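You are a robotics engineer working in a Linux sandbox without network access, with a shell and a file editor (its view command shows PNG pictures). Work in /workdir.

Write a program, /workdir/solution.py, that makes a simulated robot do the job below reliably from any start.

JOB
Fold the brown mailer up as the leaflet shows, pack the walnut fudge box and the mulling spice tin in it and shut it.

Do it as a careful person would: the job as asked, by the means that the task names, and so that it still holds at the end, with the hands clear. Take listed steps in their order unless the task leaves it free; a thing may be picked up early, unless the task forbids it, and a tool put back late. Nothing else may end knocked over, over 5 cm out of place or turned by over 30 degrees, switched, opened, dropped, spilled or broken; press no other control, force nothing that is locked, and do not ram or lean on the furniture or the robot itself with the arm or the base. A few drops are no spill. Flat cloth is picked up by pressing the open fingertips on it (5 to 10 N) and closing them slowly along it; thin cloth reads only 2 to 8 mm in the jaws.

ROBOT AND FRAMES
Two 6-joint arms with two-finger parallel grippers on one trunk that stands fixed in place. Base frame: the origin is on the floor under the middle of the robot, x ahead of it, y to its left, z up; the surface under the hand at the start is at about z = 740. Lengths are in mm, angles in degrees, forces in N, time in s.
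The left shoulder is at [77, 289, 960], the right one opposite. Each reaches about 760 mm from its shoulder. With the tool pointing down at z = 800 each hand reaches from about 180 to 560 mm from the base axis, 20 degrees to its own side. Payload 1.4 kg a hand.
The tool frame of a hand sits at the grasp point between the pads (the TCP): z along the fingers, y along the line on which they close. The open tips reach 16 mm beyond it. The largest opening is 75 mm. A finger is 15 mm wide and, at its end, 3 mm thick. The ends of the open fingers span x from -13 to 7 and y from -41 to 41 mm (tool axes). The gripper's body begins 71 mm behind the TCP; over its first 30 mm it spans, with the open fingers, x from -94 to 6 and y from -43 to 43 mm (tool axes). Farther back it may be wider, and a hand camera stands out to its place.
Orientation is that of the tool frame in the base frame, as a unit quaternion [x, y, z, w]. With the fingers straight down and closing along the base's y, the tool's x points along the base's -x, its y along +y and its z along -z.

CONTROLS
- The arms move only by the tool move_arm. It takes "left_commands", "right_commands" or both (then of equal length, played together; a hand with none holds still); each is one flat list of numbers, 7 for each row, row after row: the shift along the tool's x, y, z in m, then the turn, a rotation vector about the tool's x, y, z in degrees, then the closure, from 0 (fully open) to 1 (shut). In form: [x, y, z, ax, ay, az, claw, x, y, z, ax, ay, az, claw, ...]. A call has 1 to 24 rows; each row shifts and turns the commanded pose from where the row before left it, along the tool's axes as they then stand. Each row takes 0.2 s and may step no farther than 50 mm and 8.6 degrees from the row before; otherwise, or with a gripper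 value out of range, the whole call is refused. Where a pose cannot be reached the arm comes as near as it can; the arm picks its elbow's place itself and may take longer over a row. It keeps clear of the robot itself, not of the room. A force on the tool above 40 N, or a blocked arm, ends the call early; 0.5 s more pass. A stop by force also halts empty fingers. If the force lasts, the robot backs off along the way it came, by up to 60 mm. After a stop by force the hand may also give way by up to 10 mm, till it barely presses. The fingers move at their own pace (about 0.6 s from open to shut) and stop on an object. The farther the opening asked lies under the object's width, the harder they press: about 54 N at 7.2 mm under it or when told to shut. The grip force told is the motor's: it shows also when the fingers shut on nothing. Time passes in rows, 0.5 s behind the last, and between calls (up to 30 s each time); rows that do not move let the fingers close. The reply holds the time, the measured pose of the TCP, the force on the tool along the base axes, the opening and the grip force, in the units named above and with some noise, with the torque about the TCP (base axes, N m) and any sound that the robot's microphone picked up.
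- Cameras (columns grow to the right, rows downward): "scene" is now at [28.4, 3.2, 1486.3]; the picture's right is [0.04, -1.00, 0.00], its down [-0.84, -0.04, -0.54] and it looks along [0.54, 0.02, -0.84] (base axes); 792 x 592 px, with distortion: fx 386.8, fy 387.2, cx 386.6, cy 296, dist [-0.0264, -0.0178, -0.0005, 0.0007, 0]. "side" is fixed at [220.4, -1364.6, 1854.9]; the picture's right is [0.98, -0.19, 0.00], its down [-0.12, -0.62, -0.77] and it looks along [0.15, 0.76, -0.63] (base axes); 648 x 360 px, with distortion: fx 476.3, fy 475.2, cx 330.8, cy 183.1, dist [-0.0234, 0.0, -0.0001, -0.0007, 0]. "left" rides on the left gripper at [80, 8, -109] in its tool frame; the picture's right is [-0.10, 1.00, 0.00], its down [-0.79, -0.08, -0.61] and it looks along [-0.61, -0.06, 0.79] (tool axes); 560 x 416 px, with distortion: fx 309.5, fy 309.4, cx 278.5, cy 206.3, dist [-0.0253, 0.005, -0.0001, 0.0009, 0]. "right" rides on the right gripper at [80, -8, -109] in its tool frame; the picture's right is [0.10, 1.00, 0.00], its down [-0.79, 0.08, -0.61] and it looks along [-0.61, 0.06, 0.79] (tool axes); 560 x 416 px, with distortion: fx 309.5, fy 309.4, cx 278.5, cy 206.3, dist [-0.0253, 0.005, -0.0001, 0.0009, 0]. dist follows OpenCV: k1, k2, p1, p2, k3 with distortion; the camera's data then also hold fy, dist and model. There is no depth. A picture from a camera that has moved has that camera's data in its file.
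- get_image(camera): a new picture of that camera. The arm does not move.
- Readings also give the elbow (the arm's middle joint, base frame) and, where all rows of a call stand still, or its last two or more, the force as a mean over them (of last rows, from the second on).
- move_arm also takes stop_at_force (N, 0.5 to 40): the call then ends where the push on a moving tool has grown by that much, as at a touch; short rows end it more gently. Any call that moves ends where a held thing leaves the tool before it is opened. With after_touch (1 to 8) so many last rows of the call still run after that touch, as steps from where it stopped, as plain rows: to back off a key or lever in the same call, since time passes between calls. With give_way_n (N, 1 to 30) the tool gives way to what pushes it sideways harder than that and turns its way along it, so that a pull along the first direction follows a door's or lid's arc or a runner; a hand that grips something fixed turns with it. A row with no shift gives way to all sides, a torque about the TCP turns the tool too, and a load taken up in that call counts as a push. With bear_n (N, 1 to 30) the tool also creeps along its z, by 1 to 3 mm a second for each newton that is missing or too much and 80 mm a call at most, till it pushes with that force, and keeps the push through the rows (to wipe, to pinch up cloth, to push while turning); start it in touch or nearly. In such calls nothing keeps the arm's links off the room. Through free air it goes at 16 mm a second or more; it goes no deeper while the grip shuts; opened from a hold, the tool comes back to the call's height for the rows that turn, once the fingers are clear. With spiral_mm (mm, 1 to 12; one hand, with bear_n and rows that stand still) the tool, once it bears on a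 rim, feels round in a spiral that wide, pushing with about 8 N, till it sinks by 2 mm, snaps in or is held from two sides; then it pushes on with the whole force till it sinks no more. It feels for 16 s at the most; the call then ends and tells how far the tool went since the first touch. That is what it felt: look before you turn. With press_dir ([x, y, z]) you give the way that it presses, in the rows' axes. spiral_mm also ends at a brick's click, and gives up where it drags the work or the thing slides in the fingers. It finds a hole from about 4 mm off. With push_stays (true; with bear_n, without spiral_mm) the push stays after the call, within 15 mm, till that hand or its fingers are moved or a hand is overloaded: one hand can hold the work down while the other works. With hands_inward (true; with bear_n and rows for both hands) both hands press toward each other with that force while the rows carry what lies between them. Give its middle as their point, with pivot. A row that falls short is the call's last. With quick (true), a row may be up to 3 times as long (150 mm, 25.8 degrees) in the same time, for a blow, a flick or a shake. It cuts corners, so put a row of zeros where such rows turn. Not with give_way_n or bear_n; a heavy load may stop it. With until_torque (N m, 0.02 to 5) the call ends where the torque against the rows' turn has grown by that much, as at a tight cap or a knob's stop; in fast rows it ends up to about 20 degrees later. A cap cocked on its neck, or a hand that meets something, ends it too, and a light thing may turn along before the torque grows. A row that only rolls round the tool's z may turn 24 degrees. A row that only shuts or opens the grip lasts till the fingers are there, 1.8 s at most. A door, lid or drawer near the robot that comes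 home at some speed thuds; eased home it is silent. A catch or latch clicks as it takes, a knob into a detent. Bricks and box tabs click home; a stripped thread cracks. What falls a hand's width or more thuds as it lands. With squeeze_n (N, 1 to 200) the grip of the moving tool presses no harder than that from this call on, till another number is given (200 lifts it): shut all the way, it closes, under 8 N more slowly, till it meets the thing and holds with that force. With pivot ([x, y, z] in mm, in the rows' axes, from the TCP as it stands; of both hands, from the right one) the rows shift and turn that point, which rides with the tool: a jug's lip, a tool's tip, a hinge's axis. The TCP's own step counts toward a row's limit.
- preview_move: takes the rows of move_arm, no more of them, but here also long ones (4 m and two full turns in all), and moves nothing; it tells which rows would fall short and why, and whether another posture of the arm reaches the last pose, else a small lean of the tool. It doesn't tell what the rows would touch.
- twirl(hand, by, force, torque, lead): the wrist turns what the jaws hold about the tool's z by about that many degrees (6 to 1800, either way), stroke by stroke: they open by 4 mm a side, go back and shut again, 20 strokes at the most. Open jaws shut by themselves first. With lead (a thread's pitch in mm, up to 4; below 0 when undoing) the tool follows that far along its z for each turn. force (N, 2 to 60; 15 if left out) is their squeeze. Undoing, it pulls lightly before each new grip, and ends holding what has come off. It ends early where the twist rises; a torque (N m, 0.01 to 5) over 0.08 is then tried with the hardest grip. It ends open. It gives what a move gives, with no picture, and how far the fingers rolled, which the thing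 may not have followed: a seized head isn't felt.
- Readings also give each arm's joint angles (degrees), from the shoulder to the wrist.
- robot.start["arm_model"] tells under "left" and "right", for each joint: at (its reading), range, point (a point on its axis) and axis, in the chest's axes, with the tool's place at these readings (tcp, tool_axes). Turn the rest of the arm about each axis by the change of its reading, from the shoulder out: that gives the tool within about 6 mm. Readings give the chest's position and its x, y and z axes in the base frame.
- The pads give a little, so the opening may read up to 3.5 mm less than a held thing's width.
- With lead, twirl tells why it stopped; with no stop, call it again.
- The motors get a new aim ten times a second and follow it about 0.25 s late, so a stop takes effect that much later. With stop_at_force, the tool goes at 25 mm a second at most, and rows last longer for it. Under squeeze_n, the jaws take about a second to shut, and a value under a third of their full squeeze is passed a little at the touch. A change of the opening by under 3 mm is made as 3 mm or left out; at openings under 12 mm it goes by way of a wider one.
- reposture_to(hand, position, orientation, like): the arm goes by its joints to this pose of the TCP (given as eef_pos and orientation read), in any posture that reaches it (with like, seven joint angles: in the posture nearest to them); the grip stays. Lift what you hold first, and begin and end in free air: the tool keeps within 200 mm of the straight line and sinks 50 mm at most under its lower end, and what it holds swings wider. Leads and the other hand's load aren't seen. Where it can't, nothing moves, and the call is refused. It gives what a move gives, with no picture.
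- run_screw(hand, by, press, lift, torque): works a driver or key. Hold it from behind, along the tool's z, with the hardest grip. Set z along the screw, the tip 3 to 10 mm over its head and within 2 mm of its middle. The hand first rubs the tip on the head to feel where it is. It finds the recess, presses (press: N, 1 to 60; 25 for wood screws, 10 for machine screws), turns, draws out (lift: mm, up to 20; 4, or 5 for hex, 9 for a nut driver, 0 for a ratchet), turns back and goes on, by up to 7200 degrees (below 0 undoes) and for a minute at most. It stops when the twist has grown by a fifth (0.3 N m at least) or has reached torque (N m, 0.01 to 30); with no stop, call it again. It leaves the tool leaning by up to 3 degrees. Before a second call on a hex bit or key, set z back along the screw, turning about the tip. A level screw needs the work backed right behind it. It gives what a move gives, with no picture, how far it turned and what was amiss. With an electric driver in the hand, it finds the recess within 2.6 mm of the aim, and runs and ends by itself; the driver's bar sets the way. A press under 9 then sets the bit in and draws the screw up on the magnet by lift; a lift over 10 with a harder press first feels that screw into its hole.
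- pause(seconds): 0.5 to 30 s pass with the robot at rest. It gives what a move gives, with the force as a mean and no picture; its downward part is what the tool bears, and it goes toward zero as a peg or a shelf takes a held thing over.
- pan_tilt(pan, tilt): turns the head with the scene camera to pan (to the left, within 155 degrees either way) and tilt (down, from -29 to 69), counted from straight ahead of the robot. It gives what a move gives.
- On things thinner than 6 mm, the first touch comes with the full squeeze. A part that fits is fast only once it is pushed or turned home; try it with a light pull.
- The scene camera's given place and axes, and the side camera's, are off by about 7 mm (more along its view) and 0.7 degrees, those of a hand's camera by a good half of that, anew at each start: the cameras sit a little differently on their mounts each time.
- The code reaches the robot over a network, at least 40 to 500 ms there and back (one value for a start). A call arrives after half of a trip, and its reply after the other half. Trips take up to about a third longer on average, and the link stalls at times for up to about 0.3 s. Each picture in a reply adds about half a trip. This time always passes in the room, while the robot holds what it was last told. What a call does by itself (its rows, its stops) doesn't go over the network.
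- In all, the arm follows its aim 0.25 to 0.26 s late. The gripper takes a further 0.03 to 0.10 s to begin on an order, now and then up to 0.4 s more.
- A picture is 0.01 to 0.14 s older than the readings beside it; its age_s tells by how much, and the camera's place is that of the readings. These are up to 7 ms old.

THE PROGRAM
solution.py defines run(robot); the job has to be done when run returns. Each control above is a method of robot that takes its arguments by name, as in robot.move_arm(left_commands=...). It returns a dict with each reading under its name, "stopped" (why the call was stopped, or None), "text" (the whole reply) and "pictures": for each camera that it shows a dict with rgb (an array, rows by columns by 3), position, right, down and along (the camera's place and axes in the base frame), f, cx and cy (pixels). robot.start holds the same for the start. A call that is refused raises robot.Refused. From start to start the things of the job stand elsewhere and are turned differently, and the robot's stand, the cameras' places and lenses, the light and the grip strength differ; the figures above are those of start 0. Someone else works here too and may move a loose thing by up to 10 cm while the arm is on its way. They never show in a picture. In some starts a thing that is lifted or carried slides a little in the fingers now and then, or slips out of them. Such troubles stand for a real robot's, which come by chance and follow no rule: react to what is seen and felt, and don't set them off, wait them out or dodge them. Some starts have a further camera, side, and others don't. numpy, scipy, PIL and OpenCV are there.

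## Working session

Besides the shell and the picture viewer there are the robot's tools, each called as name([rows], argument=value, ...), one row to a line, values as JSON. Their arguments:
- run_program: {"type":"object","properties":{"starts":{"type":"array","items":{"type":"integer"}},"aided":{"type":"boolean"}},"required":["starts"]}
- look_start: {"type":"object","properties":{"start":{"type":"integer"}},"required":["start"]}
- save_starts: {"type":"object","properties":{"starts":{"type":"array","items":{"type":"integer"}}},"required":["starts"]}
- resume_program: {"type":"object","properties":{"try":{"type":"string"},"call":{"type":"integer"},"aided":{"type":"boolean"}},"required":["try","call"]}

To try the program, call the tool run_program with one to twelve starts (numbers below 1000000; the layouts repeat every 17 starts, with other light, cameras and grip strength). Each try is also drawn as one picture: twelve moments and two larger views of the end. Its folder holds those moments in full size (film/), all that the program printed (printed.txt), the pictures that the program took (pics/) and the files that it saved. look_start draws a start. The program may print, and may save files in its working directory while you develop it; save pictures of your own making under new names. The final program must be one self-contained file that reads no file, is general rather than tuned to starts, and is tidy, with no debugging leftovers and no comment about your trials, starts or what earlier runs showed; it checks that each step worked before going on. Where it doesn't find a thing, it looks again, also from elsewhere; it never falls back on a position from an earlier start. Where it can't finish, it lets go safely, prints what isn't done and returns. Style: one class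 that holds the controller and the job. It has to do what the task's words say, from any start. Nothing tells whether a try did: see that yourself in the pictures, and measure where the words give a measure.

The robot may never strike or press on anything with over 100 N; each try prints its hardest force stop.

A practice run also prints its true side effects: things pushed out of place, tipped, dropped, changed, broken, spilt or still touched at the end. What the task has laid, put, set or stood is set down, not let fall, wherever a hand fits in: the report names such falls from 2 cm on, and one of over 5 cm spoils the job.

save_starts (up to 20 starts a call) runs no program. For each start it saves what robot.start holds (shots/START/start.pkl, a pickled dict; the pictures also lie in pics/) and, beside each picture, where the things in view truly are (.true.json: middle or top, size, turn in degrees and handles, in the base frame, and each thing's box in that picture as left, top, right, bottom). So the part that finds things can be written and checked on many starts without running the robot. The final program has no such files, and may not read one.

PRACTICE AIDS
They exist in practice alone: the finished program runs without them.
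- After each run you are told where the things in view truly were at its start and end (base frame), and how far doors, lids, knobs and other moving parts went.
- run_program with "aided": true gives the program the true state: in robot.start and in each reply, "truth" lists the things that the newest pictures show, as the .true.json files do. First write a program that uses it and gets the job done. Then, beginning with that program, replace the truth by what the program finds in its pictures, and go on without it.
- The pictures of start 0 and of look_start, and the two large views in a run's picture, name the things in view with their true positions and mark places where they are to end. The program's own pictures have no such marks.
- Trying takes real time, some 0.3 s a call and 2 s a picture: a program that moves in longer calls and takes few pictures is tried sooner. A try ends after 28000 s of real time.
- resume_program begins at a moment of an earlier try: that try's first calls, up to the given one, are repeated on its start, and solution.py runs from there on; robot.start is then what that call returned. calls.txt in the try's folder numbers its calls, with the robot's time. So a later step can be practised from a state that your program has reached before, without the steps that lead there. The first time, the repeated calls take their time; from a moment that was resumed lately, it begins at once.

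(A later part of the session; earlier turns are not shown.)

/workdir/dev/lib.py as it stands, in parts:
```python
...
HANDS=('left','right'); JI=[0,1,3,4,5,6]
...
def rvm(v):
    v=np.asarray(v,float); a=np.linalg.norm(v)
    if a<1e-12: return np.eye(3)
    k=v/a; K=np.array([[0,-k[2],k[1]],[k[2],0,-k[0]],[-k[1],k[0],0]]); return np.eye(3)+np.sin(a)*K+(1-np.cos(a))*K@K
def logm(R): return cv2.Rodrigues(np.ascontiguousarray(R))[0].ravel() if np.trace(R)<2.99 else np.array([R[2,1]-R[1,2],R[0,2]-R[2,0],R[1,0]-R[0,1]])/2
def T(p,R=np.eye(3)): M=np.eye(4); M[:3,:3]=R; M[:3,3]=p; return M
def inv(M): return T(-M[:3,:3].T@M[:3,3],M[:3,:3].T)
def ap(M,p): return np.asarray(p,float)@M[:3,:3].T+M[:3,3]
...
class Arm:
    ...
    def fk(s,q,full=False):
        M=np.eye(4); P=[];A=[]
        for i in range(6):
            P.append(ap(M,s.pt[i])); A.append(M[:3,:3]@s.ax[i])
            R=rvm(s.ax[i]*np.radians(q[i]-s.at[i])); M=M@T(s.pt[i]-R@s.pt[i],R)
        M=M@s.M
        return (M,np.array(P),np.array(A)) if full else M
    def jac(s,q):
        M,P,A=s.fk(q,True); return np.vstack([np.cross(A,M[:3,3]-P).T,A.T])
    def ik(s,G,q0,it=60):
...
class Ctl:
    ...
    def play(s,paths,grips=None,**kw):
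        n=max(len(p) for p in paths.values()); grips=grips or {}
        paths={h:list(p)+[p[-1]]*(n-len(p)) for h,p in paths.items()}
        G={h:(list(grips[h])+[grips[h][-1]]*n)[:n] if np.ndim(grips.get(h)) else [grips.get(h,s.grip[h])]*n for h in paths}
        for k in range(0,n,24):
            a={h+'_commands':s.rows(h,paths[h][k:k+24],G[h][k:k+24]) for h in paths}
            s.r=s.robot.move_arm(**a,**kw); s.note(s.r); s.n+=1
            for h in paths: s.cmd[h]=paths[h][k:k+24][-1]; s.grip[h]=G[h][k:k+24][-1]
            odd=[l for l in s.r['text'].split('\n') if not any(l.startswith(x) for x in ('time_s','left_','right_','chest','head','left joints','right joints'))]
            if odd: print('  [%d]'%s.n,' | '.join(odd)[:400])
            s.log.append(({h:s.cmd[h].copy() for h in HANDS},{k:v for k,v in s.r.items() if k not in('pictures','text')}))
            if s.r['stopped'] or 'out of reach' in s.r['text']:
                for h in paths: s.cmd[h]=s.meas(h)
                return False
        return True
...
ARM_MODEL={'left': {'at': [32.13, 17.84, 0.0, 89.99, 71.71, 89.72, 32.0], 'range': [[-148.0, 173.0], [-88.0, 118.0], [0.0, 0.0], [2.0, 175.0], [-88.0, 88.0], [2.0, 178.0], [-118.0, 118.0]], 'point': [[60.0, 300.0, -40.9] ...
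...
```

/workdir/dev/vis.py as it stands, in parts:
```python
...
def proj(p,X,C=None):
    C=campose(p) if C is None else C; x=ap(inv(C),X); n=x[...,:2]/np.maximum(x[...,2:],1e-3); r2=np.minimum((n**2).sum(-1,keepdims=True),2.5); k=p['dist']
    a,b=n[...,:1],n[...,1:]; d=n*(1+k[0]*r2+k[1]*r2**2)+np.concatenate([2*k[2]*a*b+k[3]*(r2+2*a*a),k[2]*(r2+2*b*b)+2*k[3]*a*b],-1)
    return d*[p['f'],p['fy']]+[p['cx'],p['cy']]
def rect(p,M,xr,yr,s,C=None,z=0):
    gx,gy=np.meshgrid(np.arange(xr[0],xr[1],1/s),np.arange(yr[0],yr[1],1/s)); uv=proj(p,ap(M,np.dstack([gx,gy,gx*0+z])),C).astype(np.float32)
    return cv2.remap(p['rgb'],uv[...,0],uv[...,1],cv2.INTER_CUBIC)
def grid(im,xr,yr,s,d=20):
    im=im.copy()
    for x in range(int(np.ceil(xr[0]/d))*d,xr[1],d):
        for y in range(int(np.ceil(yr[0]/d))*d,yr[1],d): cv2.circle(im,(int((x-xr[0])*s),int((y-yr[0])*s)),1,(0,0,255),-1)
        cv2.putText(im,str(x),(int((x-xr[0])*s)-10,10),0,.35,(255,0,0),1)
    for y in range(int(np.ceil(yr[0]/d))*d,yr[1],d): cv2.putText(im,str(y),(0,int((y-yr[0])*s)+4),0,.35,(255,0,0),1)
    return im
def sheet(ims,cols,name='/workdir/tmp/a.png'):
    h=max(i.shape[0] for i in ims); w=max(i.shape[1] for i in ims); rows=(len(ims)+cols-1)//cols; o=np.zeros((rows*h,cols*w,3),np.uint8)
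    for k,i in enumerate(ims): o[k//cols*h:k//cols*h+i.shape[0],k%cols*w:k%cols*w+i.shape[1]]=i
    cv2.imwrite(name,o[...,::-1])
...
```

```bash
cd /workdir; cat > dev/a3.py <<'E'
import sys; sys.path.insert(0,'/workdir/dev')
from vis import *
np.set_printoptions(precision=2, suppress=True, linewidth=190)
arms={h:Arm(ARM_MODEL[h],np.array([0,0,960.])) for h in HANDS}
out=pickle.load(open('/workdir/tmp/cal.pkl','rb'))
def grav(a,q):
    M,P,A=a.fk(q,True)
    ms=[(1.2,(P[1]+P[2])/2,1),(1.0,(P[2]+P[3])/2,2),(.45,(P[3]+P[4])/2,3),(.35,P[5],4),(.75,ap(M,[-35,0,-95]),5)]
    return np.array([sum(m*A[j]@np.cross(c-P[j],[0,0,-9.81]) for m,c,k in ms if k>=j)/1000 for j in range(6)])
def model(a,x,par):
    q=x['q']+par['dq']+par['k']*x['tau']+par['b']*np.tanh(x['tau']/.05)+par['s']*(x['q']-a.at)/100+par['d']*x['dir']+par['e1']*np.sin(np.radians(x['q']))+par['e2']*np.cos(np.radians(x['q']))
    M=T(par['base'][:3],rvm(np.radians(par['base'][3:])))@T([0,0,-960])@a.fk(q); M=T([0,0,960])@M
    return M@inv(a.fk(x['q']))@x['C0']@T(par['cam'][:3],rvm(np.radians(par['cam'][3:])))
SIG=dict(dq=3,k=1,b=.5,s=1,d=.5,e1=1,e2=1,base=np.array([5,5,5,1,1,1.]),cam=np.array([4,4,4,.5,.5,.5]))
def fit(a,d,keys,verbose=False):
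    def unpack(v):
        par={k:np.zeros(6) for k in SIG}
        for i,k in enumerate(keys): par[k]=v[6*i:6*i+6]*SIG[k]
        return par
    def err(v):
        par=unpack(v); E=[]
        for x in d:
            D=inv(x['C'])@model(a,x,par); E.append(np.r_[D[:3,3],logm(D[:3,:3])*200])
        return np.array(E)
    W=[np.linalg.cholesky(np.linalg.inv(x['cov']+np.diag([.3]*6)**2)).T for x in d]
    r=least_squares(lambda v:np.r_[np.concatenate([w@e for w,e in zip(W,err(v))]),v],np.zeros(6*len(keys)))
    E=err(r.x); par=unpack(r.x)
    print(keys,'chi2/n %.2f'%(2*r.cost/len(d)/6),'rms',np.sqrt((E**2).mean(0))*[1,1,1,.286,.286,.286])
    if verbose:
        for k in keys: print('    ',k,par[k])
    return par,E
if __name__=='__main__':
  for s in '08':
    for h in HANDS:
        d=out[s][h]; a=arms[h]; pq=None
        for x in d: x['tau']=grav(a,x['q']); x['dir']=np.sign(x['q']-pq) if pq is not None else np.zeros(6); pq=x['q']
        d=d[:20]; print(s,h)
        fit(a,d,['dq','cam'],1); fit(a,d,['dq','cam','k'],1); fit(a,d,['dq','cam','b'],1); fit(a,d,['dq','cam','d'],1); fit(a,d,['dq','cam','s'],1); fit(a,d,['dq','cam','base'])
E
time python3 dev/a3.py
```

```text
0 left
['dq', 'cam'] chi2/n 13.86 rms [2.82 2.84 1.36 0.4  0.26 0.2 ]
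     dq [-1.4   2.29 -3.47  5.3  -0.38 -2.24]
     cam [-1.68 -3.89  7.52 -0.43  0.1  -0.11]
['dq', 'cam', 'k'] chi2/n 9.72 rms [2.44 2.54 0.99 0.35 0.29 0.25]
     dq [-1.45  3.26 -2.67  5.73 -0.53 -2.15]
     cam [-1.75 -4.55  7.68 -0.51  0.22  0.11]
     k [-0.   -0.07 -0.29  1.3  -0.7   0.55]
['dq', 'cam', 'b'] chi2/n 11.51 rms [2.67 2.72 1.19 0.44 0.26 0.22]
     dq [-1.43  2.26 -3.55  5.48 -0.48 -2.21]
     cam [-1.71 -4.2   7.92 -0.47  0.14 -0.01]
     b [-0.    0.06 -0.1   0.29 -0.17  0.03]
['dq', 'cam', 'd'] chi2/n 11.90 rms [2.54 2.55 1.34 0.34 0.23 0.21]
     dq [-1.44  2.48 -3.76  5.46 -0.4  -2.1 ]
     cam [-1.88 -3.83  7.23 -0.49  0.14 -0.08]
     d [-0.11  0.02  0.17 -0.05 -0.03 -0.15]
['dq', 'cam', 's'] chi2/n 6.92 rms [1.94 2.09 0.93 0.33 0.24 0.29]
     dq [-1.24  3.32 -4.04  5.34 -0.48 -1.99]
     cam [-1.74 -2.74  4.1  -0.75  0.19  0.19]
     s [-2.67 -0.41  0.95 -0.38  1.18  0.07]
['dq', 'cam', 'base'] chi2/n 3.02 rms [1.73 1.18 0.58 0.19 0.21 0.19]
0 right
['dq', 'cam'] chi2/n 18.64 rms [3.69 2.87 1.97 0.38 0.33 0.28]
     dq [ 0.58 -1.93  4.16 -5.49 -0.05  4.85]
     cam [ 1.71  1.68 -0.66 -0.21 -0.29 -0.38]
['dq', 'cam', 'k'] chi2/n 11.78 rms [3.03 2.93 1.39 0.58 0.35 0.2 ]
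     dq [ 0.58 -4.44  3.11 -5.26 -0.08  4.84]
     cam [ 1.24  0.36  1.75  0.24 -0.07 -0.27]
     k [ 0.    0.18  0.29  0.26  2.31 -2.29]
['dq', 'cam', 'b'] chi2/n 17.31 rms [3.55 2.9  1.89 0.46 0.33 0.22]
     dq [ 0.61 -2.    4.07 -5.47 -0.04  4.86]
     cam [ 1.69  1.49 -0.55 -0.03 -0.27 -0.32]
     b [ 0.   -0.06  0.11 -0.06  0.35 -0.16]
['dq', 'cam', 'd'] chi2/n 15.46 rms [3.45 2.75 1.75 0.38 0.32 0.26]
     dq [ 0.64 -2.01  4.33 -5.61  0.04  4.63]
     cam [ 1.79  1.67 -0.86 -0.21 -0.33 -0.27]
     d [-0.02 -0.04 -0.31 -0.13 -0.19  0.22]
['dq', 'cam', 's'] chi2/n 7.56 rms [2.1  2.23 1.25 0.48 0.3  0.21]
     dq [ 0.55 -2.8   4.63 -5.94 -0.04  4.7 ]
     cam [ 1.82  0.61  2.28  0.15 -0.11 -0.2 ]
     s [ 1.26 -0.67 -3.17 -2.54 -1.84 -0.08]
['dq', 'cam', 'base'] chi2/n 2.18 rms [1.08 0.88 0.69 0.2  0.11 0.16]
8 left
['dq', 'cam'] chi2/n 3.75 rms [1.67 1.67 0.88 0.28 0.22 0.24]
     dq [ 0.76 -0.63  1.04 -1.54  0.68 -1.53]
     cam [-5.32 -0.14  8.99 -0.1  -0.35 -0.1 ]
['dq', 'cam', 'k'] chi2/n 2.50 rms [1.74 1.44 0.97 0.29 0.23 0.23]
     dq [ 0.77 -1.75 -0.17 -0.87  0.7  -1.46]
     cam [-5.08 -1.41 11.35 -0.01 -0.41 -0.08]
     k [ 0.    0.1   0.22  0.64  0.15 -0.38]
['dq', 'cam', 'b'] chi2/n 3.28 rms [1.65 1.65 0.89 0.29 0.24 0.25]
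     dq [ 0.75 -0.67  0.87 -1.24  0.66 -1.52]
     cam [-5.29 -0.53  9.75 -0.08 -0.33 -0.06]
     b [ 0.   -0.02  0.02  0.17 -0.05 -0.04]
['dq', 'cam', 'd'] chi2/n 2.47 rms [1.58 1.43 0.77 0.26 0.22 0.22]
     dq [ 0.8  -0.63  1.   -1.5   0.71 -1.42]
     cam [-5.41 -0.38  8.94 -0.08 -0.43 -0.07]
     d [-0.1  -0.08 -0.13 -0.17  0.07  0.01]
['dq', 'cam', 's'] chi2/n 2.47 rms [1.74 1.34 0.94 0.28 0.22 0.24]
     dq [ 0.7  -0.73  1.23 -1.66  0.67 -1.46]
     cam [-5.16 -0.31  9.69 -0.09 -0.39 -0.01]
     s [-0.72 -0.47 -1.32 -1.68  0.23 -0.  ]
['dq', 'cam', 'base'] chi2/n 2.34 rms [1.79 1.36 1.08 0.21 0.25 0.17]
8 right
['dq', 'cam'] chi2/n 4.21 rms [1.35 1.56 1.13 0.26 0.3  0.24]
     dq [-0.23  0.71 -0.38  0.49 -0.05 -2.88]
     cam [-0.58 -4.   -1.07  0.12  0.06 -0.23]
['dq', 'cam', 'k'] chi2/n 3.81 rms [1.34 1.54 1.1  0.25 0.3  0.22]
     dq [-0.23  0.96 -1.06  0.39 -0.04 -2.89]
     cam [-0.53 -4.07 -0.94  0.09  0.05 -0.22]
     k [-0.   -0.03  0.14  0.42 -0.12  1.84]
['dq', 'cam', 'b'] chi2/n 3.72 rms [1.47 1.61 1.08 0.28 0.25 0.2 ]
     dq [-0.25  0.57 -0.36  0.35 -0.08 -2.87]
     cam [-0.72 -4.21 -0.36  0.17  0.06 -0.26]
     b [-0.    0.02 -0.01  0.29  0.06  0.23]
['dq', 'cam', 'd'] chi2/n 3.22 rms [1.35 1.39 1.04 0.25 0.29 0.22]
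     dq [-0.21  0.98 -0.62  0.52 -0.04 -2.96]
     cam [-0.57 -3.88 -2.28  0.09  0.05 -0.19]
     d [-0.12  0.03  0.13  0.09  0.    0.06]
['dq', 'cam', 's'] chi2/n 3.67 rms [1.37 1.35 1.13 0.23 0.31 0.24]
     dq [-0.03  1.34 -0.49  0.13 -0.01 -2.85]
     cam [-0.61 -3.05 -2.63 -0.    0.07 -0.21]
     s [-0.97 -1.21 -0.74 -0.56  0.44  0.05]
['dq', 'cam', 'base'] chi2/n 1.89 rms [1.15 1.35 0.65 0.13 0.27 0.17]
real	0m15.973s
user	0m16.151s
sys	0m0.020s
```

```bash
cd /workdir; cat > dev/a4.py <<'E'
import sys; sys.path.insert(0,'/workdir/dev')
from a3 import *
SIG['base']=np.array([20,20,20,2,2,2.]); SIG['dq']=4
for s in '08':
    for h in HANDS:
        d=out[s][h]; a=arms[h]; pq=None
        for x in d: x['tau']=grav(a,x['q']); x['dir']=np.sign(x['q']-pq) if pq is not None else np.zeros(6); pq=x['q']
        d=d[:20]; print(s,h)
        fit(a,d,['dq','cam','base'],1); fit(a,d,['dq','cam','base','k']);  fit(a,d,['dq','cam','base','b']); fit(a,d,['dq','cam','base','s']); fit(a,d,['dq','cam','base','d','k'],1)
print(np.array([x['tau'] for x in d])[:8])
E
time python3 dev/a4.py
```

```text
0 left
['dq', 'cam', 'base'] chi2/n 2.98 rms [1.74 1.18 0.58 0.19 0.21 0.19]
     dq [-0.52  1.61 -0.46  4.13 -0.85 -0.72]
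     cam [-1.22 -3.47  5.85 -0.63 -0.06 -0.01]
     base [11.56  2.51 -0.6  -0.19 -0.89 -0.45]
['dq', 'cam', 'base', 'k'] chi2/n 2.02 rms [1.5  1.06 0.54 0.17 0.23 0.11]
['dq', 'cam', 'base', 'b'] chi2/n 2.03 rms [1.58 1.11 0.57 0.16 0.22 0.14]
['dq', 'cam', 'base', 's'] chi2/n 2.23 rms [1.55 1.12 0.55 0.18 0.22 0.16]
['dq', 'cam', 'base', 'd', 'k'] chi2/n 1.88 rms [1.52 1.09 0.56 0.17 0.25 0.11]
     dq [-0.53  1.44 -1.83  4.24 -0.91 -0.76]
     cam [-1.16 -4.74  7.99 -0.36 -0.02  0.03]
     base [11.45  2.93  2.01 -0.38 -1.05 -0.44]
     d [ 0.01 -0.01  0.08  0.1  -0.01  0.04]
     k [ 0.    0.03  0.25  0.96  1.03 -0.04]
0 right
['dq', 'cam', 'base'] chi2/n 2.13 rms [1.08 0.88 0.69 0.2  0.11 0.16]
     dq [ 0.56  0.4   0.09 -3.72 -0.46  4.27]
     cam [ 1.57 -0.08  0.89 -0.22 -0.3  -0.22]
     base [-11.43  -2.25  -3.76  -0.46  -0.65  -0.48]
['dq', 'cam', 'base', 'k'] chi2/n 1.22 rms [0.98 0.91 0.58 0.17 0.15 0.11]
['dq', 'cam', 'base', 'b'] chi2/n 1.49 rms [1.01 0.94 0.68 0.15 0.13 0.12]
['dq', 'cam', 'base', 's'] chi2/n 1.32 rms [0.94 0.79 0.61 0.16 0.15 0.12]
['dq', 'cam', 'base', 'd', 'k'] chi2/n 0.99 rms [0.87 0.77 0.58 0.16 0.15 0.09]
     dq [ 0.59 -0.03 -0.55 -3.45 -0.59  4.28]
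     cam [ 1.58 -0.25  0.92 -0.11 -0.25 -0.21]
     base [-11.15  -2.64  -5.18  -0.34  -1.03  -0.47]
     d [-0.07 -0.02 -0.01 -0.08 -0.09  0.05]
     k [-0.    0.06  0.12  0.43  0.42  0.06]
8 left
['dq', 'cam', 'base'] chi2/n 2.33 rms [1.79 1.36 1.08 0.21 0.25 0.17]
     dq [ 0.38  0.39  1.08 -1.79  0.33 -1.83]
     cam [-5.26 -0.11  8.7  -0.17 -0.3  -0.01]
     base [-1.37 -2.07 -0.33  0.11 -0.88 -0.04]
['dq', 'cam', 'base', 'k'] chi2/n 1.51 rms [1.81 1.12 1.06 0.2  0.26 0.16]
['dq', 'cam', 'base', 'b'] chi2/n 1.68 rms [1.87 1.21 1.08 0.2  0.3  0.16]
['dq', 'cam', 'base', 's'] chi2/n 1.54 rms [1.79 1.06 1.03 0.19 0.26 0.17]
['dq', 'cam', 'base', 'd', 'k'] chi2/n 1.28 rms [1.78 1.06 0.97 0.21 0.26 0.15]
     dq [ 0.41  0.21  0.28 -1.46  0.41 -1.7 ]
     cam [-5.29 -1.33 10.54 -0.02 -0.36  0.  ]
     base [-1.65 -1.72  1.52 -0.02 -0.9  -0.04]
     d [-0.06 -0.04 -0.08 -0.09  0.02 -0.05]
     k [0.   0.02 0.13 0.43 0.78 0.55]
8 right
['dq', 'cam', 'base'] chi2/n 1.87 rms [1.15 1.35 0.65 0.14 0.27 0.17]
     dq [-0.35  1.04  0.11  0.46 -0.69 -3.07]
     cam [-0.06 -3.75 -2.53 -0.04 -0.16 -0.14]
     base [ 0.04  3.46 -4.18 -0.08 -1.13 -0.05]
['dq', 'cam', 'base', 'k'] chi2/n 1.59 rms [1.02 1.35 0.7  0.16 0.23 0.16]
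['dq', 'cam', 'base', 'b'] chi2/n 1.40 rms [1.19 1.32 0.65 0.16 0.18 0.15]
['dq', 'cam', 'base', 's'] chi2/n 1.52 rms [1.03 1.19 0.68 0.13 0.24 0.16]
['dq', 'cam', 'base', 'd', 'k'] chi2/n 0.96 rms [1.03 1.1  0.62 0.14 0.23 0.12]
     dq [-0.37  1.02 -1.08  0.75 -0.74 -3.09]
     cam [-0.03 -3.83 -3.22  0.07 -0.15 -0.15]
     base [-0.73  2.94 -5.21 -0.04 -1.16 -0.11]
     d [-0.12 -0.    0.04  0.02 -0.02 -0.02]
     k [0.   0.02 0.13 0.34 0.45 0.81]
[[ 0.    8.71  4.82  0.62 -0.11  0.02]
 [ 0.    8.46  4.47  0.55 -0.37  0.03]
 [ 0.    9.58  4.3  -0.   -0.45  0.01]
 [ 0.   11.66  5.18  0.25 -0.25  0.02]
 [ 0.   10.59  4.9   0.15 -0.09  0.01]
 [ 0.   11.03  5.1   0.19 -0.13  0.01]
 [ 0.    9.32  4.69  0.24 -0.2   0.02]
 [ 0.   10.1   5.    0.29  0.23 -0.02]]
real	0m17.486s
user	0m17.627s
sys	0m0.048s
```

```bash
cd /workdir; cat > dev/a5.py <<'E'
import sys; sys.path.insert(0,'/workdir/dev')
from a3 import *
sets=[(s,h) for s in '08' for h in HANDS]
for s,h in sets:
    d=out[s][h]; a=arms[h]; pq=None
    for x in d:
        x['tau']=grav(a,x['q']); x['dir']=np.sign(x['q']-pq) if pq is not None else np.zeros(6); pq=x['q']
        x['W']=np.linalg.cholesky(np.linalg.inv(x['cov']+np.diag([.3]*6)**2)).T; x['X']=inv(a.fk(x['q']))@x['C0']; x['J']=a.jac(x['q'])
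    Xm=np.mean([x['X'] for x in d],0); u,_,vt=np.linalg.svd(Xm[:3,:3]); Xm[:3,:3]=u@vt
    for x in d: x['Xm']=Xm
    print(s,h,Xm[:3,3],np.degrees(logm(Xm[:3,:3])), 'rot sd',np.degrees(np.std([logm(Xm[:3,:3].T@x['X'][:3,:3]) for x in d],0)))
PER=dict(dq=np.full(6,4.),bt=np.full(3,15.),cam=np.array([4,4,6,.5,.5,.5]),br=np.array([.3,.3,.3]),sc=np.full(6,1.))
SH=dict(k=np.array([1,.1,.2,1,1,1]),b=np.full(6,.3),d=np.full(6,.3),sbr=np.full(3,2.),scale=np.array([.01]),s=np.full(6,1.))
def run(per,sh,mean=True,n=20):
    sizes=[(i,k,PER[k]) for i in range(4) for k in per]+[(-1,k,SH[k]) for k in sh]
    def unpack(v):
        P=[{k:0*PER[k] for k in PER} for _ in range(4)]+[{k:0*SH[k] for k in SH}]; o=0
        for i,k,sg in sizes: P[i][k]=v[o:o+len(sg)]*sg; o+=len(sg)
        return P
    def mod(a,x,p,S):
        q=x['q']+p['dq']+S['k']*x['tau']+S['b']*np.tanh(x['tau']/.05)+S['d']*x['dir']+(S['s']+p['sc'])*(x['q']-a.at)/100
        return T(p['bt']+[0,0,960],rvm(np.radians(p['br']+S['sbr'])))@T([0,0,-960])@a.fk(q)
    def err(P,i):
        s,h=sets[i]; E=[]
        for x in out[s][h][:n]:
            C=x['C'].copy(); o=x['B'][:3,3]; C[:3,3]=o+(C[:3,3]-o)*(1+P[-1]['scale'])
            D=inv(C)@mod(arms[h],x,P[i],P[-1])@x['Xm' if mean else 'X']@T(P[i]['cam'][:3],rvm(np.radians(P[i]['cam'][3:]))); E.append(np.r_[D[:3,3],logm(D[:3,:3])*200])
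        return E
    def f(v):
        P=unpack(v); return np.r_[np.concatenate([x['W']@e for i in range(4) for x,e in zip(out[sets[i][0]][sets[i][1]],err(P,i))]),v]
    N=sum(len(s[2]) for s in sizes); v=np.zeros(N)
    for it in range(3):
        r=f(v); J=np.column_stack([(f(v+np.eye(N)[k]*1e-4)-r)/1e-4 for k in range(N)]); v=v-np.linalg.lstsq(J,r,rcond=None)[0]
    r=f(v); P=unpack(v); print(per,sh,mean,'chi2/n %.2f'%((r**2).sum()/len(r)),{k:P[-1][k]*(100 if k=='scale' else 1) for k in sh})
    return P,mod
if __name__=='__main__':
    run(['dq','bt','cam'],['k'],False); run(['dq','bt','cam'],['k'],True)
    run(['dq','bt','cam'],['k','sbr']); run(['dq','bt','cam'],['k','sbr','scale']); run(['dq','bt','cam'],['k','scale','b','d'])
    P,mod=run(['dq','bt','cam','br'],['k','sbr','scale','b','d'])
    for i in range(4):
        print(P[i]); s,h=sets[i]
        print('  tip z',np.array([ap(mod(arms[h],x,P[i],P[-1]),[0,0,16])[2]-743 for x in out[s][h][21::2]]),'F',np.array([x['F'][2] for x in out[s][h][21::2]]))
E
time python3 dev/a5.py
```

```text
0 left [  80.      8.16 -107.9 ] [-28.51 -31.35  91.78] rot sd [0.07 0.05 0.05]
0 right [  80.56   -7.61 -110.3 ] [-30.56 -27.75  81.09] rot sd [0.05 0.05 0.05]
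8 left [  79.79    8.22 -107.81] [-28.41 -31.33  91.82] rot sd [0.06 0.08 0.06]
8 right [  80.76   -7.84 -110.48] [-30.56 -27.69  81.16] rot sd [0.06 0.04 0.04]
['dq', 'bt', 'cam'] ['k'] False chi2/n 2.39 {'k': array([0.  , 0.06, 0.08, 0.67, 0.49, 0.37])}
['dq', 'bt', 'cam'] ['k'] True chi2/n 2.43 {'k': array([0.  , 0.04, 0.1 , 0.61, 0.51, 0.35])}
['dq', 'bt', 'cam'] ['k', 'sbr'] True chi2/n 1.55 {'k': array([-0.  ,  0.03,  0.14,  0.6 ,  0.82,  1.05]), 'sbr': array([-0.13, -1.02, -0.75])}
['dq', 'bt', 'cam'] ['k', 'sbr', 'scale'] True chi2/n 1.43 {'k': array([-0.  ,  0.02,  0.09,  0.6 ,  0.78,  1.12]), 'sbr': array([-0.14, -0.96, -0.73]), 'scale': array([0.72])}
['dq', 'bt', 'cam'] ['k', 'scale', 'b', 'd'] True chi2/n 1.90 {'k': array([-0.  ,  0.02,  0.03,  0.16, -0.05,  0.03]), 'scale': array([0.87]), 'b': array([ 0.  , -0.  , -0.  ,  0.17,  0.12,  0.03]), 'd': array([-0.04, -0.01,  0.01, -0.03, -0.01,  0.05])}
['dq', 'bt', 'cam', 'br'] ['k', 'sbr', 'scale', 'b', 'd'] True chi2/n 1.11 {'k': array([-0.  ,  0.02,  0.08,  0.19,  0.09,  0.06]), 'sbr': array([-0.14, -0.77, -0.71]), 'scale': array([0.64]), 'b': array([ 0.  ,  0.01, -0.01,  0.14,  0.09,  0.1 ]), 'd': array([-0.05, -0.02,  0.01, -0.02, -0.03, -0.03])}
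{'dq': array([-0.93,  0.99, -0.95,  4.29, -0.82, -0.79]), 'bt': array([10.37,  3.57, -2.19]), 'cam': array([-1.59, -3.49,  4.41, -0.47, -0.07,  0.02]), 'br': array([ 0.04,  0.08, -0.01]), 'sc': array([0., 0., 0., 0., 0., 0.])}
  tip z [-1.77 -1.35 -1.99 -2.49 -2.62] F [ 5.3  3.7  8.7 15.  30.4]
{'dq': array([ 0.82,  0.38, -0.49, -3.69, -0.57,  4.3 ]), 'bt': array([-11.24,  -3.15,  -1.88]), 'cam': array([ 1.66, -0.89,  0.99, -0.09, -0.29, -0.21]), 'br': array([-0.31, -0.  , -0.02]), 'sc': array([0., 0., 0., 0., 0., 0.])}
  tip z [-1.02 -1.44 -0.36  0.31  2.46] F [7.5 9.5 3.4 2.9 1.4]
{'dq': array([-0.31,  0.2 ,  0.16, -1.23,  0.43, -1.8 ]), 'bt': array([-5.27,  0.07,  0.17]), 'cam': array([-5.73, -0.88,  8.27, -0.1 , -0.34,  0.01]), 'br': array([0.25, 0.07, 0.01]), 'sc': array([0., 0., 0., 0., 0., 0.])}
  tip z [ 0.19 -0.51 -0.08  1.08 28.4   0.65] F [10.5 10.8  9.1  8.3 -0.8 10.6]
{'dq': array([ 0.19,  0.68, -0.48,  0.46, -0.7 , -3.12]), 'bt': array([ 1.93,  3.4 , -1.99]), 'cam': array([-0.13, -4.43, -1.81,  0.07, -0.18, -0.19]), 'br': array([ 0.01, -0.16,  0.01]), 'sc': array([0., 0., 0., 0., 0., 0.])}
  tip z [-0.85 -0.88 -0.75 -0.43  0.91  0.95] F [ 9.   9.8  5.7  9.  20.1 13.2]
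real	0m20.394s
user	0m22.076s
sys	0m0.077s
```

```bash
cd /workdir; python3 - <<'E'
import json,glob,numpy as np
t=json.load(open('shots/0/pics/000_scene.true.json')) if glob.glob('shots/0/pics/000_scene.true.json') else json.load(open(glob.glob('shots/0/**/*scene*.true.json',recursive=True)[0]))
for x in (t if isinstance(t,list) else t.get('things',t)): print({k:v for k,v in x.items() if k not in('box',)})
E
python3 - <<'E'
import json,glob,numpy as np
for s in range(17):
    D={}
    for f in glob.glob(f'/workdir/shots/{s}/**/*.true.json',recursive=True):
        t=json.load(open(f))
        for x in (t if isinstance(t,list) else t.get('things',t)): D[x['name']]=x
    print(s,[(n[:9],[round(v) for v in x.get('centre',x.get('top',[0,0]))[:2]],x.get('yaw')) for n,x in D.items() if 'mailer ' not in n and 'goal' not in n])
E
```

```text
{'name': 'brown mailer', 'centre': [371.0, -37.0, 741.0], 'size': [196.0, 118.0, 3.0], 'yaw': -75.0, 'tilt': 0, 'foot_top_z': [740.0, 743.0]}
{'name': 'walnut fudge box', 'centre': [422.0, 274.0, 750.0], 'size': [110.0, 52.0, 20.0], 'yaw': -93.0, 'tilt': 0, 'foot_top_z': [740.0, 760.0]}
{'name': 'brown mailer inside', 'top': [375.0, -36.0, 743.0], 'size': [152.0, 91.0], 'yaw': -75.0}
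{'name': 'mulling spice tin', 'centre': [411.0, -343.0, 749.0], 'size': [85.0, 50.0, 18.0], 'yaw': -93.0, 'tilt': 0, 'foot_top_z': [740.0, 758.0]}
{'name': 'brown mailer left wall top', 'centre': [329.0, 123.0, 741.0], 'moves': 'turns', 'axis': [0.97, 0.26, 0.0], 'pivot': [330.0, 119.0, 741.0], 'now': 0.0, 'shut_open': [90.0, 0.0]}
{'name': 'brown mailer left inner wall', 'centre': [320.0, 156.0, 741.0], 'handles': [[314.0, 178.0, 741.0]], 'moves': 'turns', 'axis': [0.97, 0.26, 0.0], 'pivot': [328.0, 126.0, 741.0], 'now': 0.0, 'shut_open': [90.0, 0.0]}
{'name': 'brown mailer left outer wall', 'centre': [338.0, 89.0, 741.0], 'moves': 'turns', 'axis': [0.97, 0.26, 0.0], 'pivot': [346.0, 58.0, 741.0], 'now': -0.0, 'shut_open': [90.0, 0.0]}
{'name': 'brown mailer right front ear', 'centre': [315.0, -177.0, 741.0], 'handles': [[325.0, -196.0, 741.0]], 'moves': 'turns', 'axis': [-0.97, -0.26, 0.0], 'pivot': [307.0, -152.0, 741.0], 'now': -0.0, 'shut_open': [90.0, 0.0]}
{'name': 'brown mailer front wall', 'centre': [284.0, -60.0, 741.0], 'moves': 'turns', 'axis': [-0.26, 0.97, 0.0], 'pivot': [314.0, -52.0, 741.0], 'now': 0.0, 'shut_open': [90.0, 0.0]}
{'name': 'brown mailer left front ear', 'centre': [254.0, 58.0, 741.0], 'handles': [[252.0, 79.0, 741.0]], 'moves': 'turns', 'axis': [0.97, 0.26, 0.0], 'pivot': [258.0, 32.0, 741.0], 'now': -0.0, 'shut_open': [90.0, 0.0]}
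{'name': 'brown mailer right outer wall', 'centre': [404.0, -163.0, 741.0], 'moves': 'turns', 'axis': [-0.97, -0.26, 0.0], 'pivot': [396.0, -132.0, 741.0], 'now': -0.0, 'shut_open': [90.0, 0.0]}
{'name': 'brown mailer left back ear', 'centre': [426.0, 103.0, 741.0], 'handles': [[417.0, 122.0, 741.0]], 'moves': 'turns', 'axis': [0.97, 0.26, 0.0], 'pivot': [435.0, 78.0, 741.0], 'now': 0.0, 'shut_open': [90.0, 0.0]}
{'name': 'brown mailer right wall top', 'centre': [413.0, -196.0, 741.0], 'moves': 'turns', 'axis': [-0.97, -0.26, 0.0], 'pivot': [412.0, -193.0, 741.0], 'now': 0.0, 'shut_open': [90.0, 0.0]}
{'name': 'brown mailer right inner wall', 'centre': [422.0, -229.0, 741.0], 'handles': [[428.0, -252.0, 741.0]], 'moves': 'turns', 'axis': [-0.97, -0.26, 0.0], 'pivot': [414.0, -199.0, 741.0], 'now': 0.0, 'shut_open': [90.0, 0.0]}
{'name': 'brown mailer right back ear', 'centre': [488.0, -131.0, 741.0], 'handles': [[489.0, -152.0, 741.0]], 'moves': 'turns', 'axis': [-0.97, -0.26, 0.0], 'pivot': [483.0, -105.0, 741.0], 'now': 0.0, 'shut_open': [90.0, 0.0]}
{'name': 'brown mailer back wall', 'centre': [458.0, -14.0, 741.0], 'moves': 'turns', 'axis': [0.26, -0.97, 0.0], 'pivot': [428.0, -22.0, 741.0], 'now': -0.0, 'shut_open': [90.0, 0.0]}
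0 [('brown mai', [371, -37], -75.0), ('walnut fu', [422, 274], -93.0), ('mulling s', [411, -343], -93.0)]
1 [('brown mai', [370, 121], -83.0), ('walnut fu', [399, 478], -88.0), ('mulling s', [443, -190], -102.0)]
2 [('brown mai', [407, 55], -110.0), ('walnut fu', [489, 379], -78.0), ('mulling s', [482, -251], -80.0)]
3 [('brown mai', [419, -17], -72.0), ('walnut fu', [482, 275], -78.0), ('mulling s', [489, -351], -96.0)]
4 [('brown mai', [272, -24], -107.0), ('walnut fu', [328, 281], -102.0), ('mulling s', [344, -349], -73.0)]
5 [('brown mai', [413, -81], -98.0), ('walnut fu', [437, 274], -103.0), ('mulling s', [479, -360], -97.0)]
6 [('brown mai', [427, 8], -85.0), ('walnut fu', [492, 307], -92.0), ('mulling s', [454, -302], -99.0)]
7 [('brown mai', [393, 77], -70.0), ('walnut fu', [396, 364], -81.0), ('mulling s', [414, -250], -60.0)]
8 [('brown mai', [320, 95], -61.0), ('walnut fu', [373, 409], -83.0), ('mulling s', [393, -192], -68.0)]
9 [('brown mai', [405, -68], -94.0), ('walnut fu', [436, 265], -119.0), ('mulling s', [462, -382], -77.0)]
10 [('brown mai', [329, 90], -58.0), ('walnut fu', [350, 386], -90.0), ('mulling s', [342, -267], -98.0)]
11 [('brown mai', [319, 28], -129.0), ('walnut fu', [363, 383], -102.0), ('mulling s', [357, -271], -78.0)]
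12 [('brown mai', [325, 164], -85.0), ('walnut fu', [372, 461], -97.0), ('mulling s', [345, -169], -118.0)]
13 [('brown mai', [303, -9], -91.0), ('walnut fu', [345, 327], -78.0), ('mulling s', [355, -322], -82.0)]
14 [('brown mai', [449, -8], -80.0), ('walnut fu', [451, 338], -81.0), ('mulling s', [464, -319], -83.0)]
15 [('brown mai', [282, -49], -109.0), ('walnut fu', [312, 255], -90.0), ('mulling s', [316, -357], -82.0)]
16 [('brown mai', [333, 18], -67.0), ('walnut fu', [362, 380], -79.0), ('mulling s', [371, -276], -96.0)]
```

```bash
cd /workdir; ls shots/4 shots/4/pics; cat > dev/t3.py <<'E'
import sys; sys.path.insert(0,'/workdir/dev')
from vis import *
ims=[]
for s in (4,15,11,12,8,10,14,2):
    p=pickle.load(open(f'/workdir/shots/{s}/start.pkl','rb'))['pictures']['scene']
    M=T([0,0,740],np.array([[0,-1,0],[-1,0,0],[0,0,-1.]]))
    im=rect(p,M,(-600,600),(-1000,-100),.4); im=grid(im,(-600,600),(-1000,-100),.4,100); cv2.putText(im,str(s),(440,350),0,.7,(255,255,0),2); ims.append(im)
sheet(ims,3)
E
python3 dev/t3.py
```

```text
shots/4:
pics
start.pkl

shots/4/pics:
000_left.json
000_left.png
000_left.true.json
000_right.json
000_right.png
000_right.true.json
000_scene.json
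000_scene.png
000_scene.true.json
000_side.json
000_side.png
000_side.true.json
```

View /workdir/tmp/a.png

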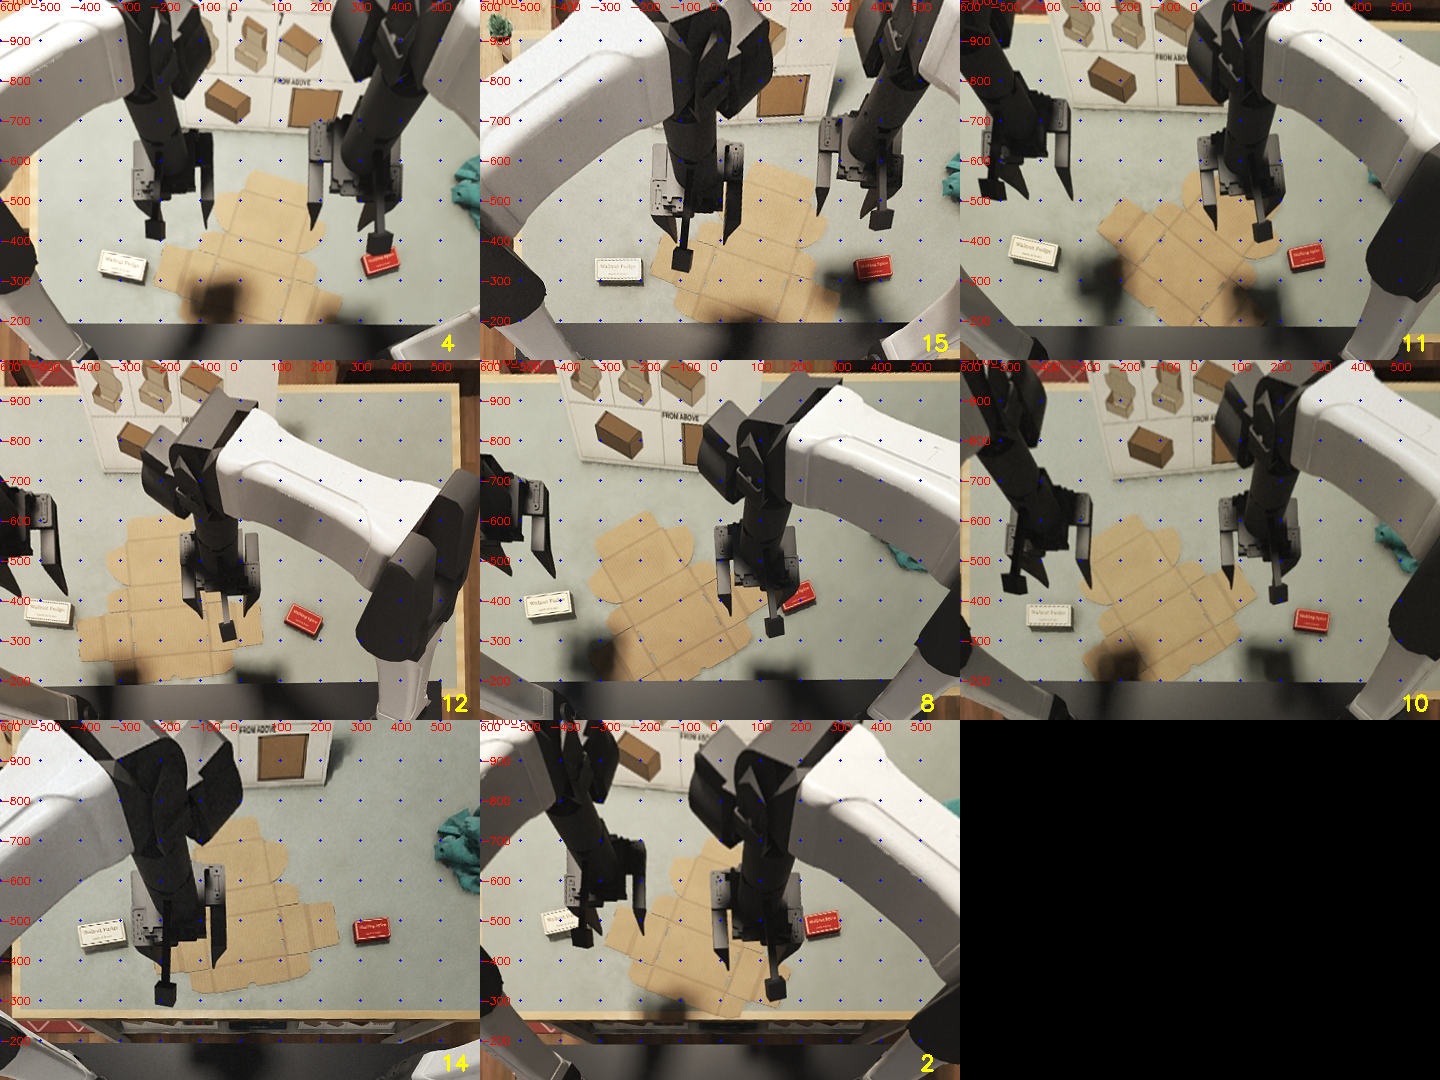

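```bash
cd /workdir; cat > dev/a6.py <<'E'
import sys; sys.path.insert(0,'/workdir/dev')
from a5 import *
P,mod=run(['dq','bt','cam','br'],['k','sbr','scale','b','d'])
ims=[]
for i,(s,h) in enumerate(sets):
    pics=pickle.load(open(f'/workdir/tmp/c{s}.pkl','rb')); x=out[s][h][0]; X=x['Xm']@T(P[i]['cam'][:3],rvm(np.radians(P[i]['cam'][3:])))
    op=[p for p in pics if p['cam']==h and p['read'][h+'_width']>70]; cl=[p for p in pics if p['cam']==h and p['read'][h+'_width']<3]
    for grp,w,sg in((op,37.5,-1),(cl,0,0),(op,37.5,1)):
        im=np.max([p['rgb'] for p in grp],0); p=grp[0]
        c=proj(p,np.array([0,w*sg,16.]),X); S=6; o=c.astype(int)-[35,15]
        cr=cv2.resize(im[o[1]:o[1]+50,o[0]:o[0]+70],None,fx=S,fy=S,interpolation=cv2.INTER_CUBIC)
        for g in ([sg] if sg else [-1,1]):
          for pt in ([6,w*g,16],[-5,w*g,16],[6,(w+3)*g,16],[-5,(w+3)*g,16],[6,w*g,0],[6,(w+5)*g,0]):
            q=(proj(p,np.array(pt,float),X)-o+.5)*S-.5; cv2.circle(cr,(int(q[0]),int(q[1])),2,(255,0,0) if pt[0]>0 else (0,255,0),-1)
        ims.append(cr)
sheet(ims,3)
E
python3 dev/a6.py | tail -1
```

```text
['dq', 'bt', 'cam', 'br'] ['k', 'sbr', 'scale', 'b', 'd'] True chi2/n 1.11 {'k': array([-0.  ,  0.02,  0.08,  0.19,  0.09,  0.06]), 'sbr': array([-0.14, -0.77, -0.71]), 'scale': array([0.64]), 'b': array([ 0.  ,  0.01, -0.01,  0.14,  0.09,  0.1 ]), 'd': array([-0.05, -0.02,  0.01, -0.02, -0.03, -0.03])}
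```

View /workdir/tmp/a.png

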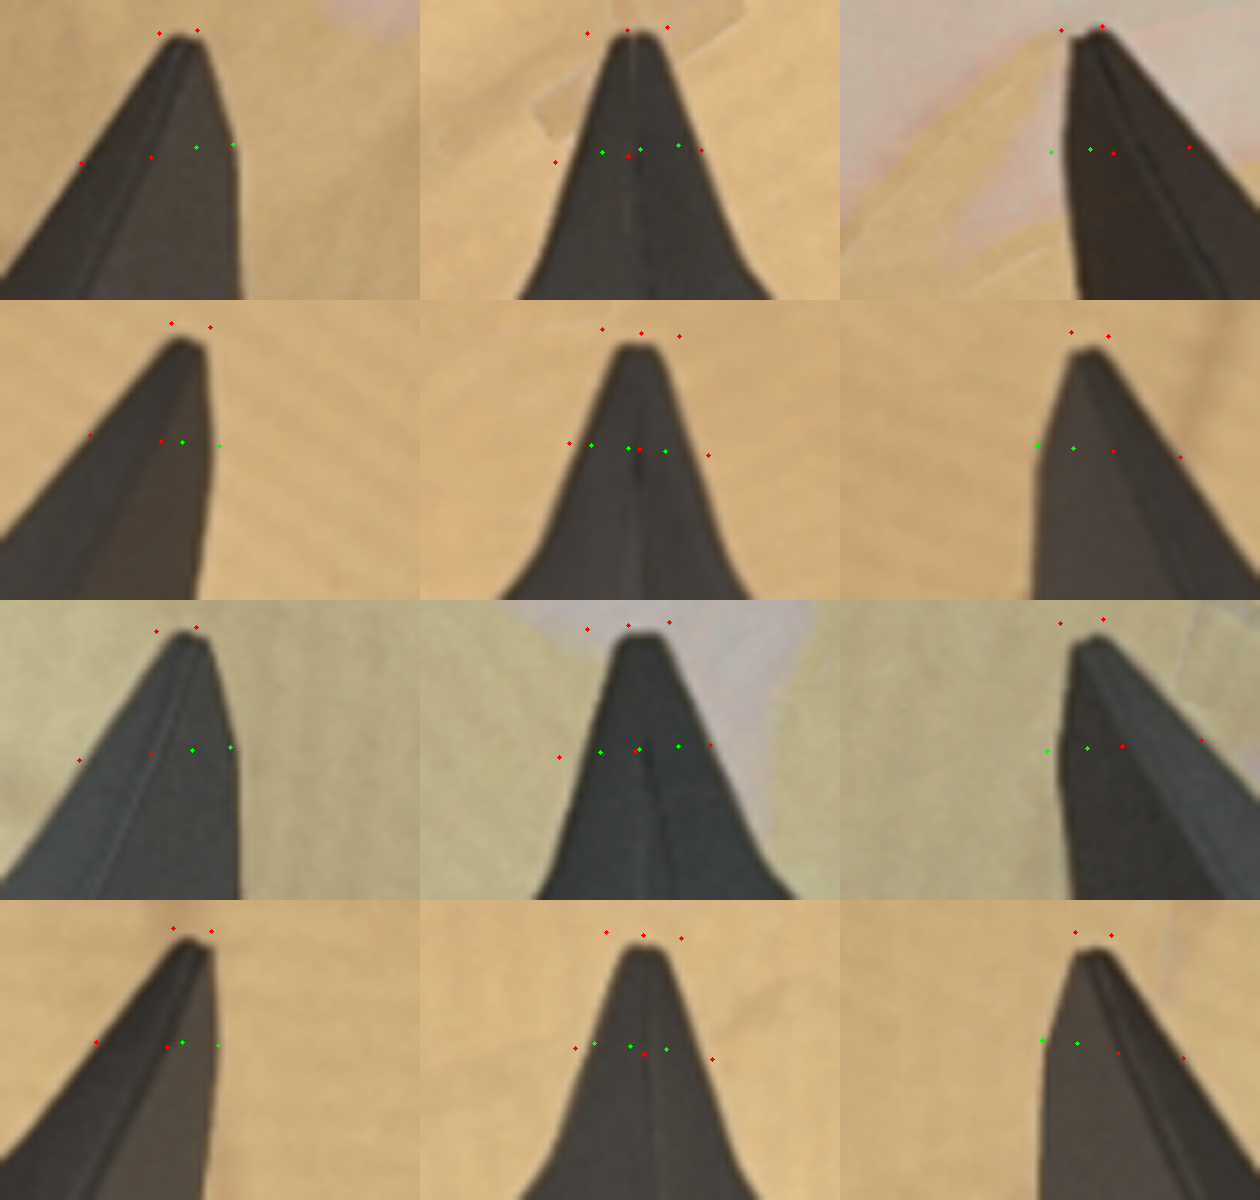

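```bash
cd /workdir; cat > dev/a7.py <<'E'
import sys,glob; sys.path.insert(0,'/workdir/dev')
from a3 import *
X=[];Y=[];G=[]
for f in sorted(glob.glob('/workdir/runs/*/log.pkl')):
    try: log,_=pickle.load(open(f,'rb'))
    except Exception as e: continue
    if '013' not in f and '010' not in f and '009' not in f: continue
    for cmd,r in log:
        if r['stopped']: continue
        for h in HANDS:
            a=arms[h]; M=T(r[h+'_eef_pos'],Rot.from_quat(r[h+'_orientation']).as_matrix()); q,_=a.ik(M,np.array(r[h+'_joint angles'])[JI]); qc,e=a.ik(cmd[h],q)
            if e>.2 or np.abs(qc-q).max()>12: continue
            J=a.jac(q); tau=J[:3].T@np.array(r[h+'_ft_force'])/1000+J[3:].T@np.array(r[h+'_moment'])
            X.append(q-qc); Y.append(tau); G.append(grav(a,q))
X=np.array(X);Y=np.array(Y);G=np.array(G); print(len(X))
for j in range(6):
    A=np.column_stack([np.radians(X[:,j]),np.ones(len(X)),G[:,j]]); c=np.linalg.lstsq(A,Y[:,j],rcond=None)[0]; big=np.abs(X[:,j])>np.percentile(np.abs(X[:,j]),95)
    print(j,c,'res',np.std(Y[:,j]-A@c).round(3),'free err deg pct',np.percentile(X[:,j],[10,25,50,75,90]),'max',np.abs(X[:,j]).max().round(1),'big',(Y[big,j]/np.radians(X[big,j]))[:8])
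E
python3 dev/a7.py
```

```text
525
0 [5.45 0.   0.  ] res 0.302 free err deg pct [-0.11 -0.06  0.02  0.31  0.49] max 0.6 big [  4.92  18.74   4.71 -26.65  15.57 -17.49  32.03 -21.28]
1 [122.28  -0.04  -0.02] res 0.875 free err deg pct [-0.33 -0.11 -0.    0.12  0.24] max 1.7 big [ 98.12 409.27 449.22 401.71 322.85 399.65 318.02 291.27]
2 [27.11 -1.45  0.28] res 0.599 free err deg pct [-0.43 -0.21 -0.13  0.05  0.25] max 2.8 big [233.69  90.03  53.48  23.94  50.51  43.27  11.96   4.08]
3 [ 4.84  0.   -0.1 ] res 0.399 free err deg pct [-0.22 -0.14 -0.06  0.14  0.59] max 2.8 big [28.24 63.51 21.39  6.8   5.86 11.02 19.25  1.44]
4 [10.28 -0.01 -0.01] res 0.114 free err deg pct [-0.18  0.    0.16  0.26  0.32] max 2.3 big [11.58  6.73  6.88 20.74 27.75  5.92 15.81 10.35]
5 [ 2.4  -0.   -0.54] res 0.067 free err deg pct [-0.28 -0.11  0.04  0.28  0.44] max 1.0 big [ 7.88 14.26  5.95 -0.34 15.34 15.76 -4.45  3.11]
```

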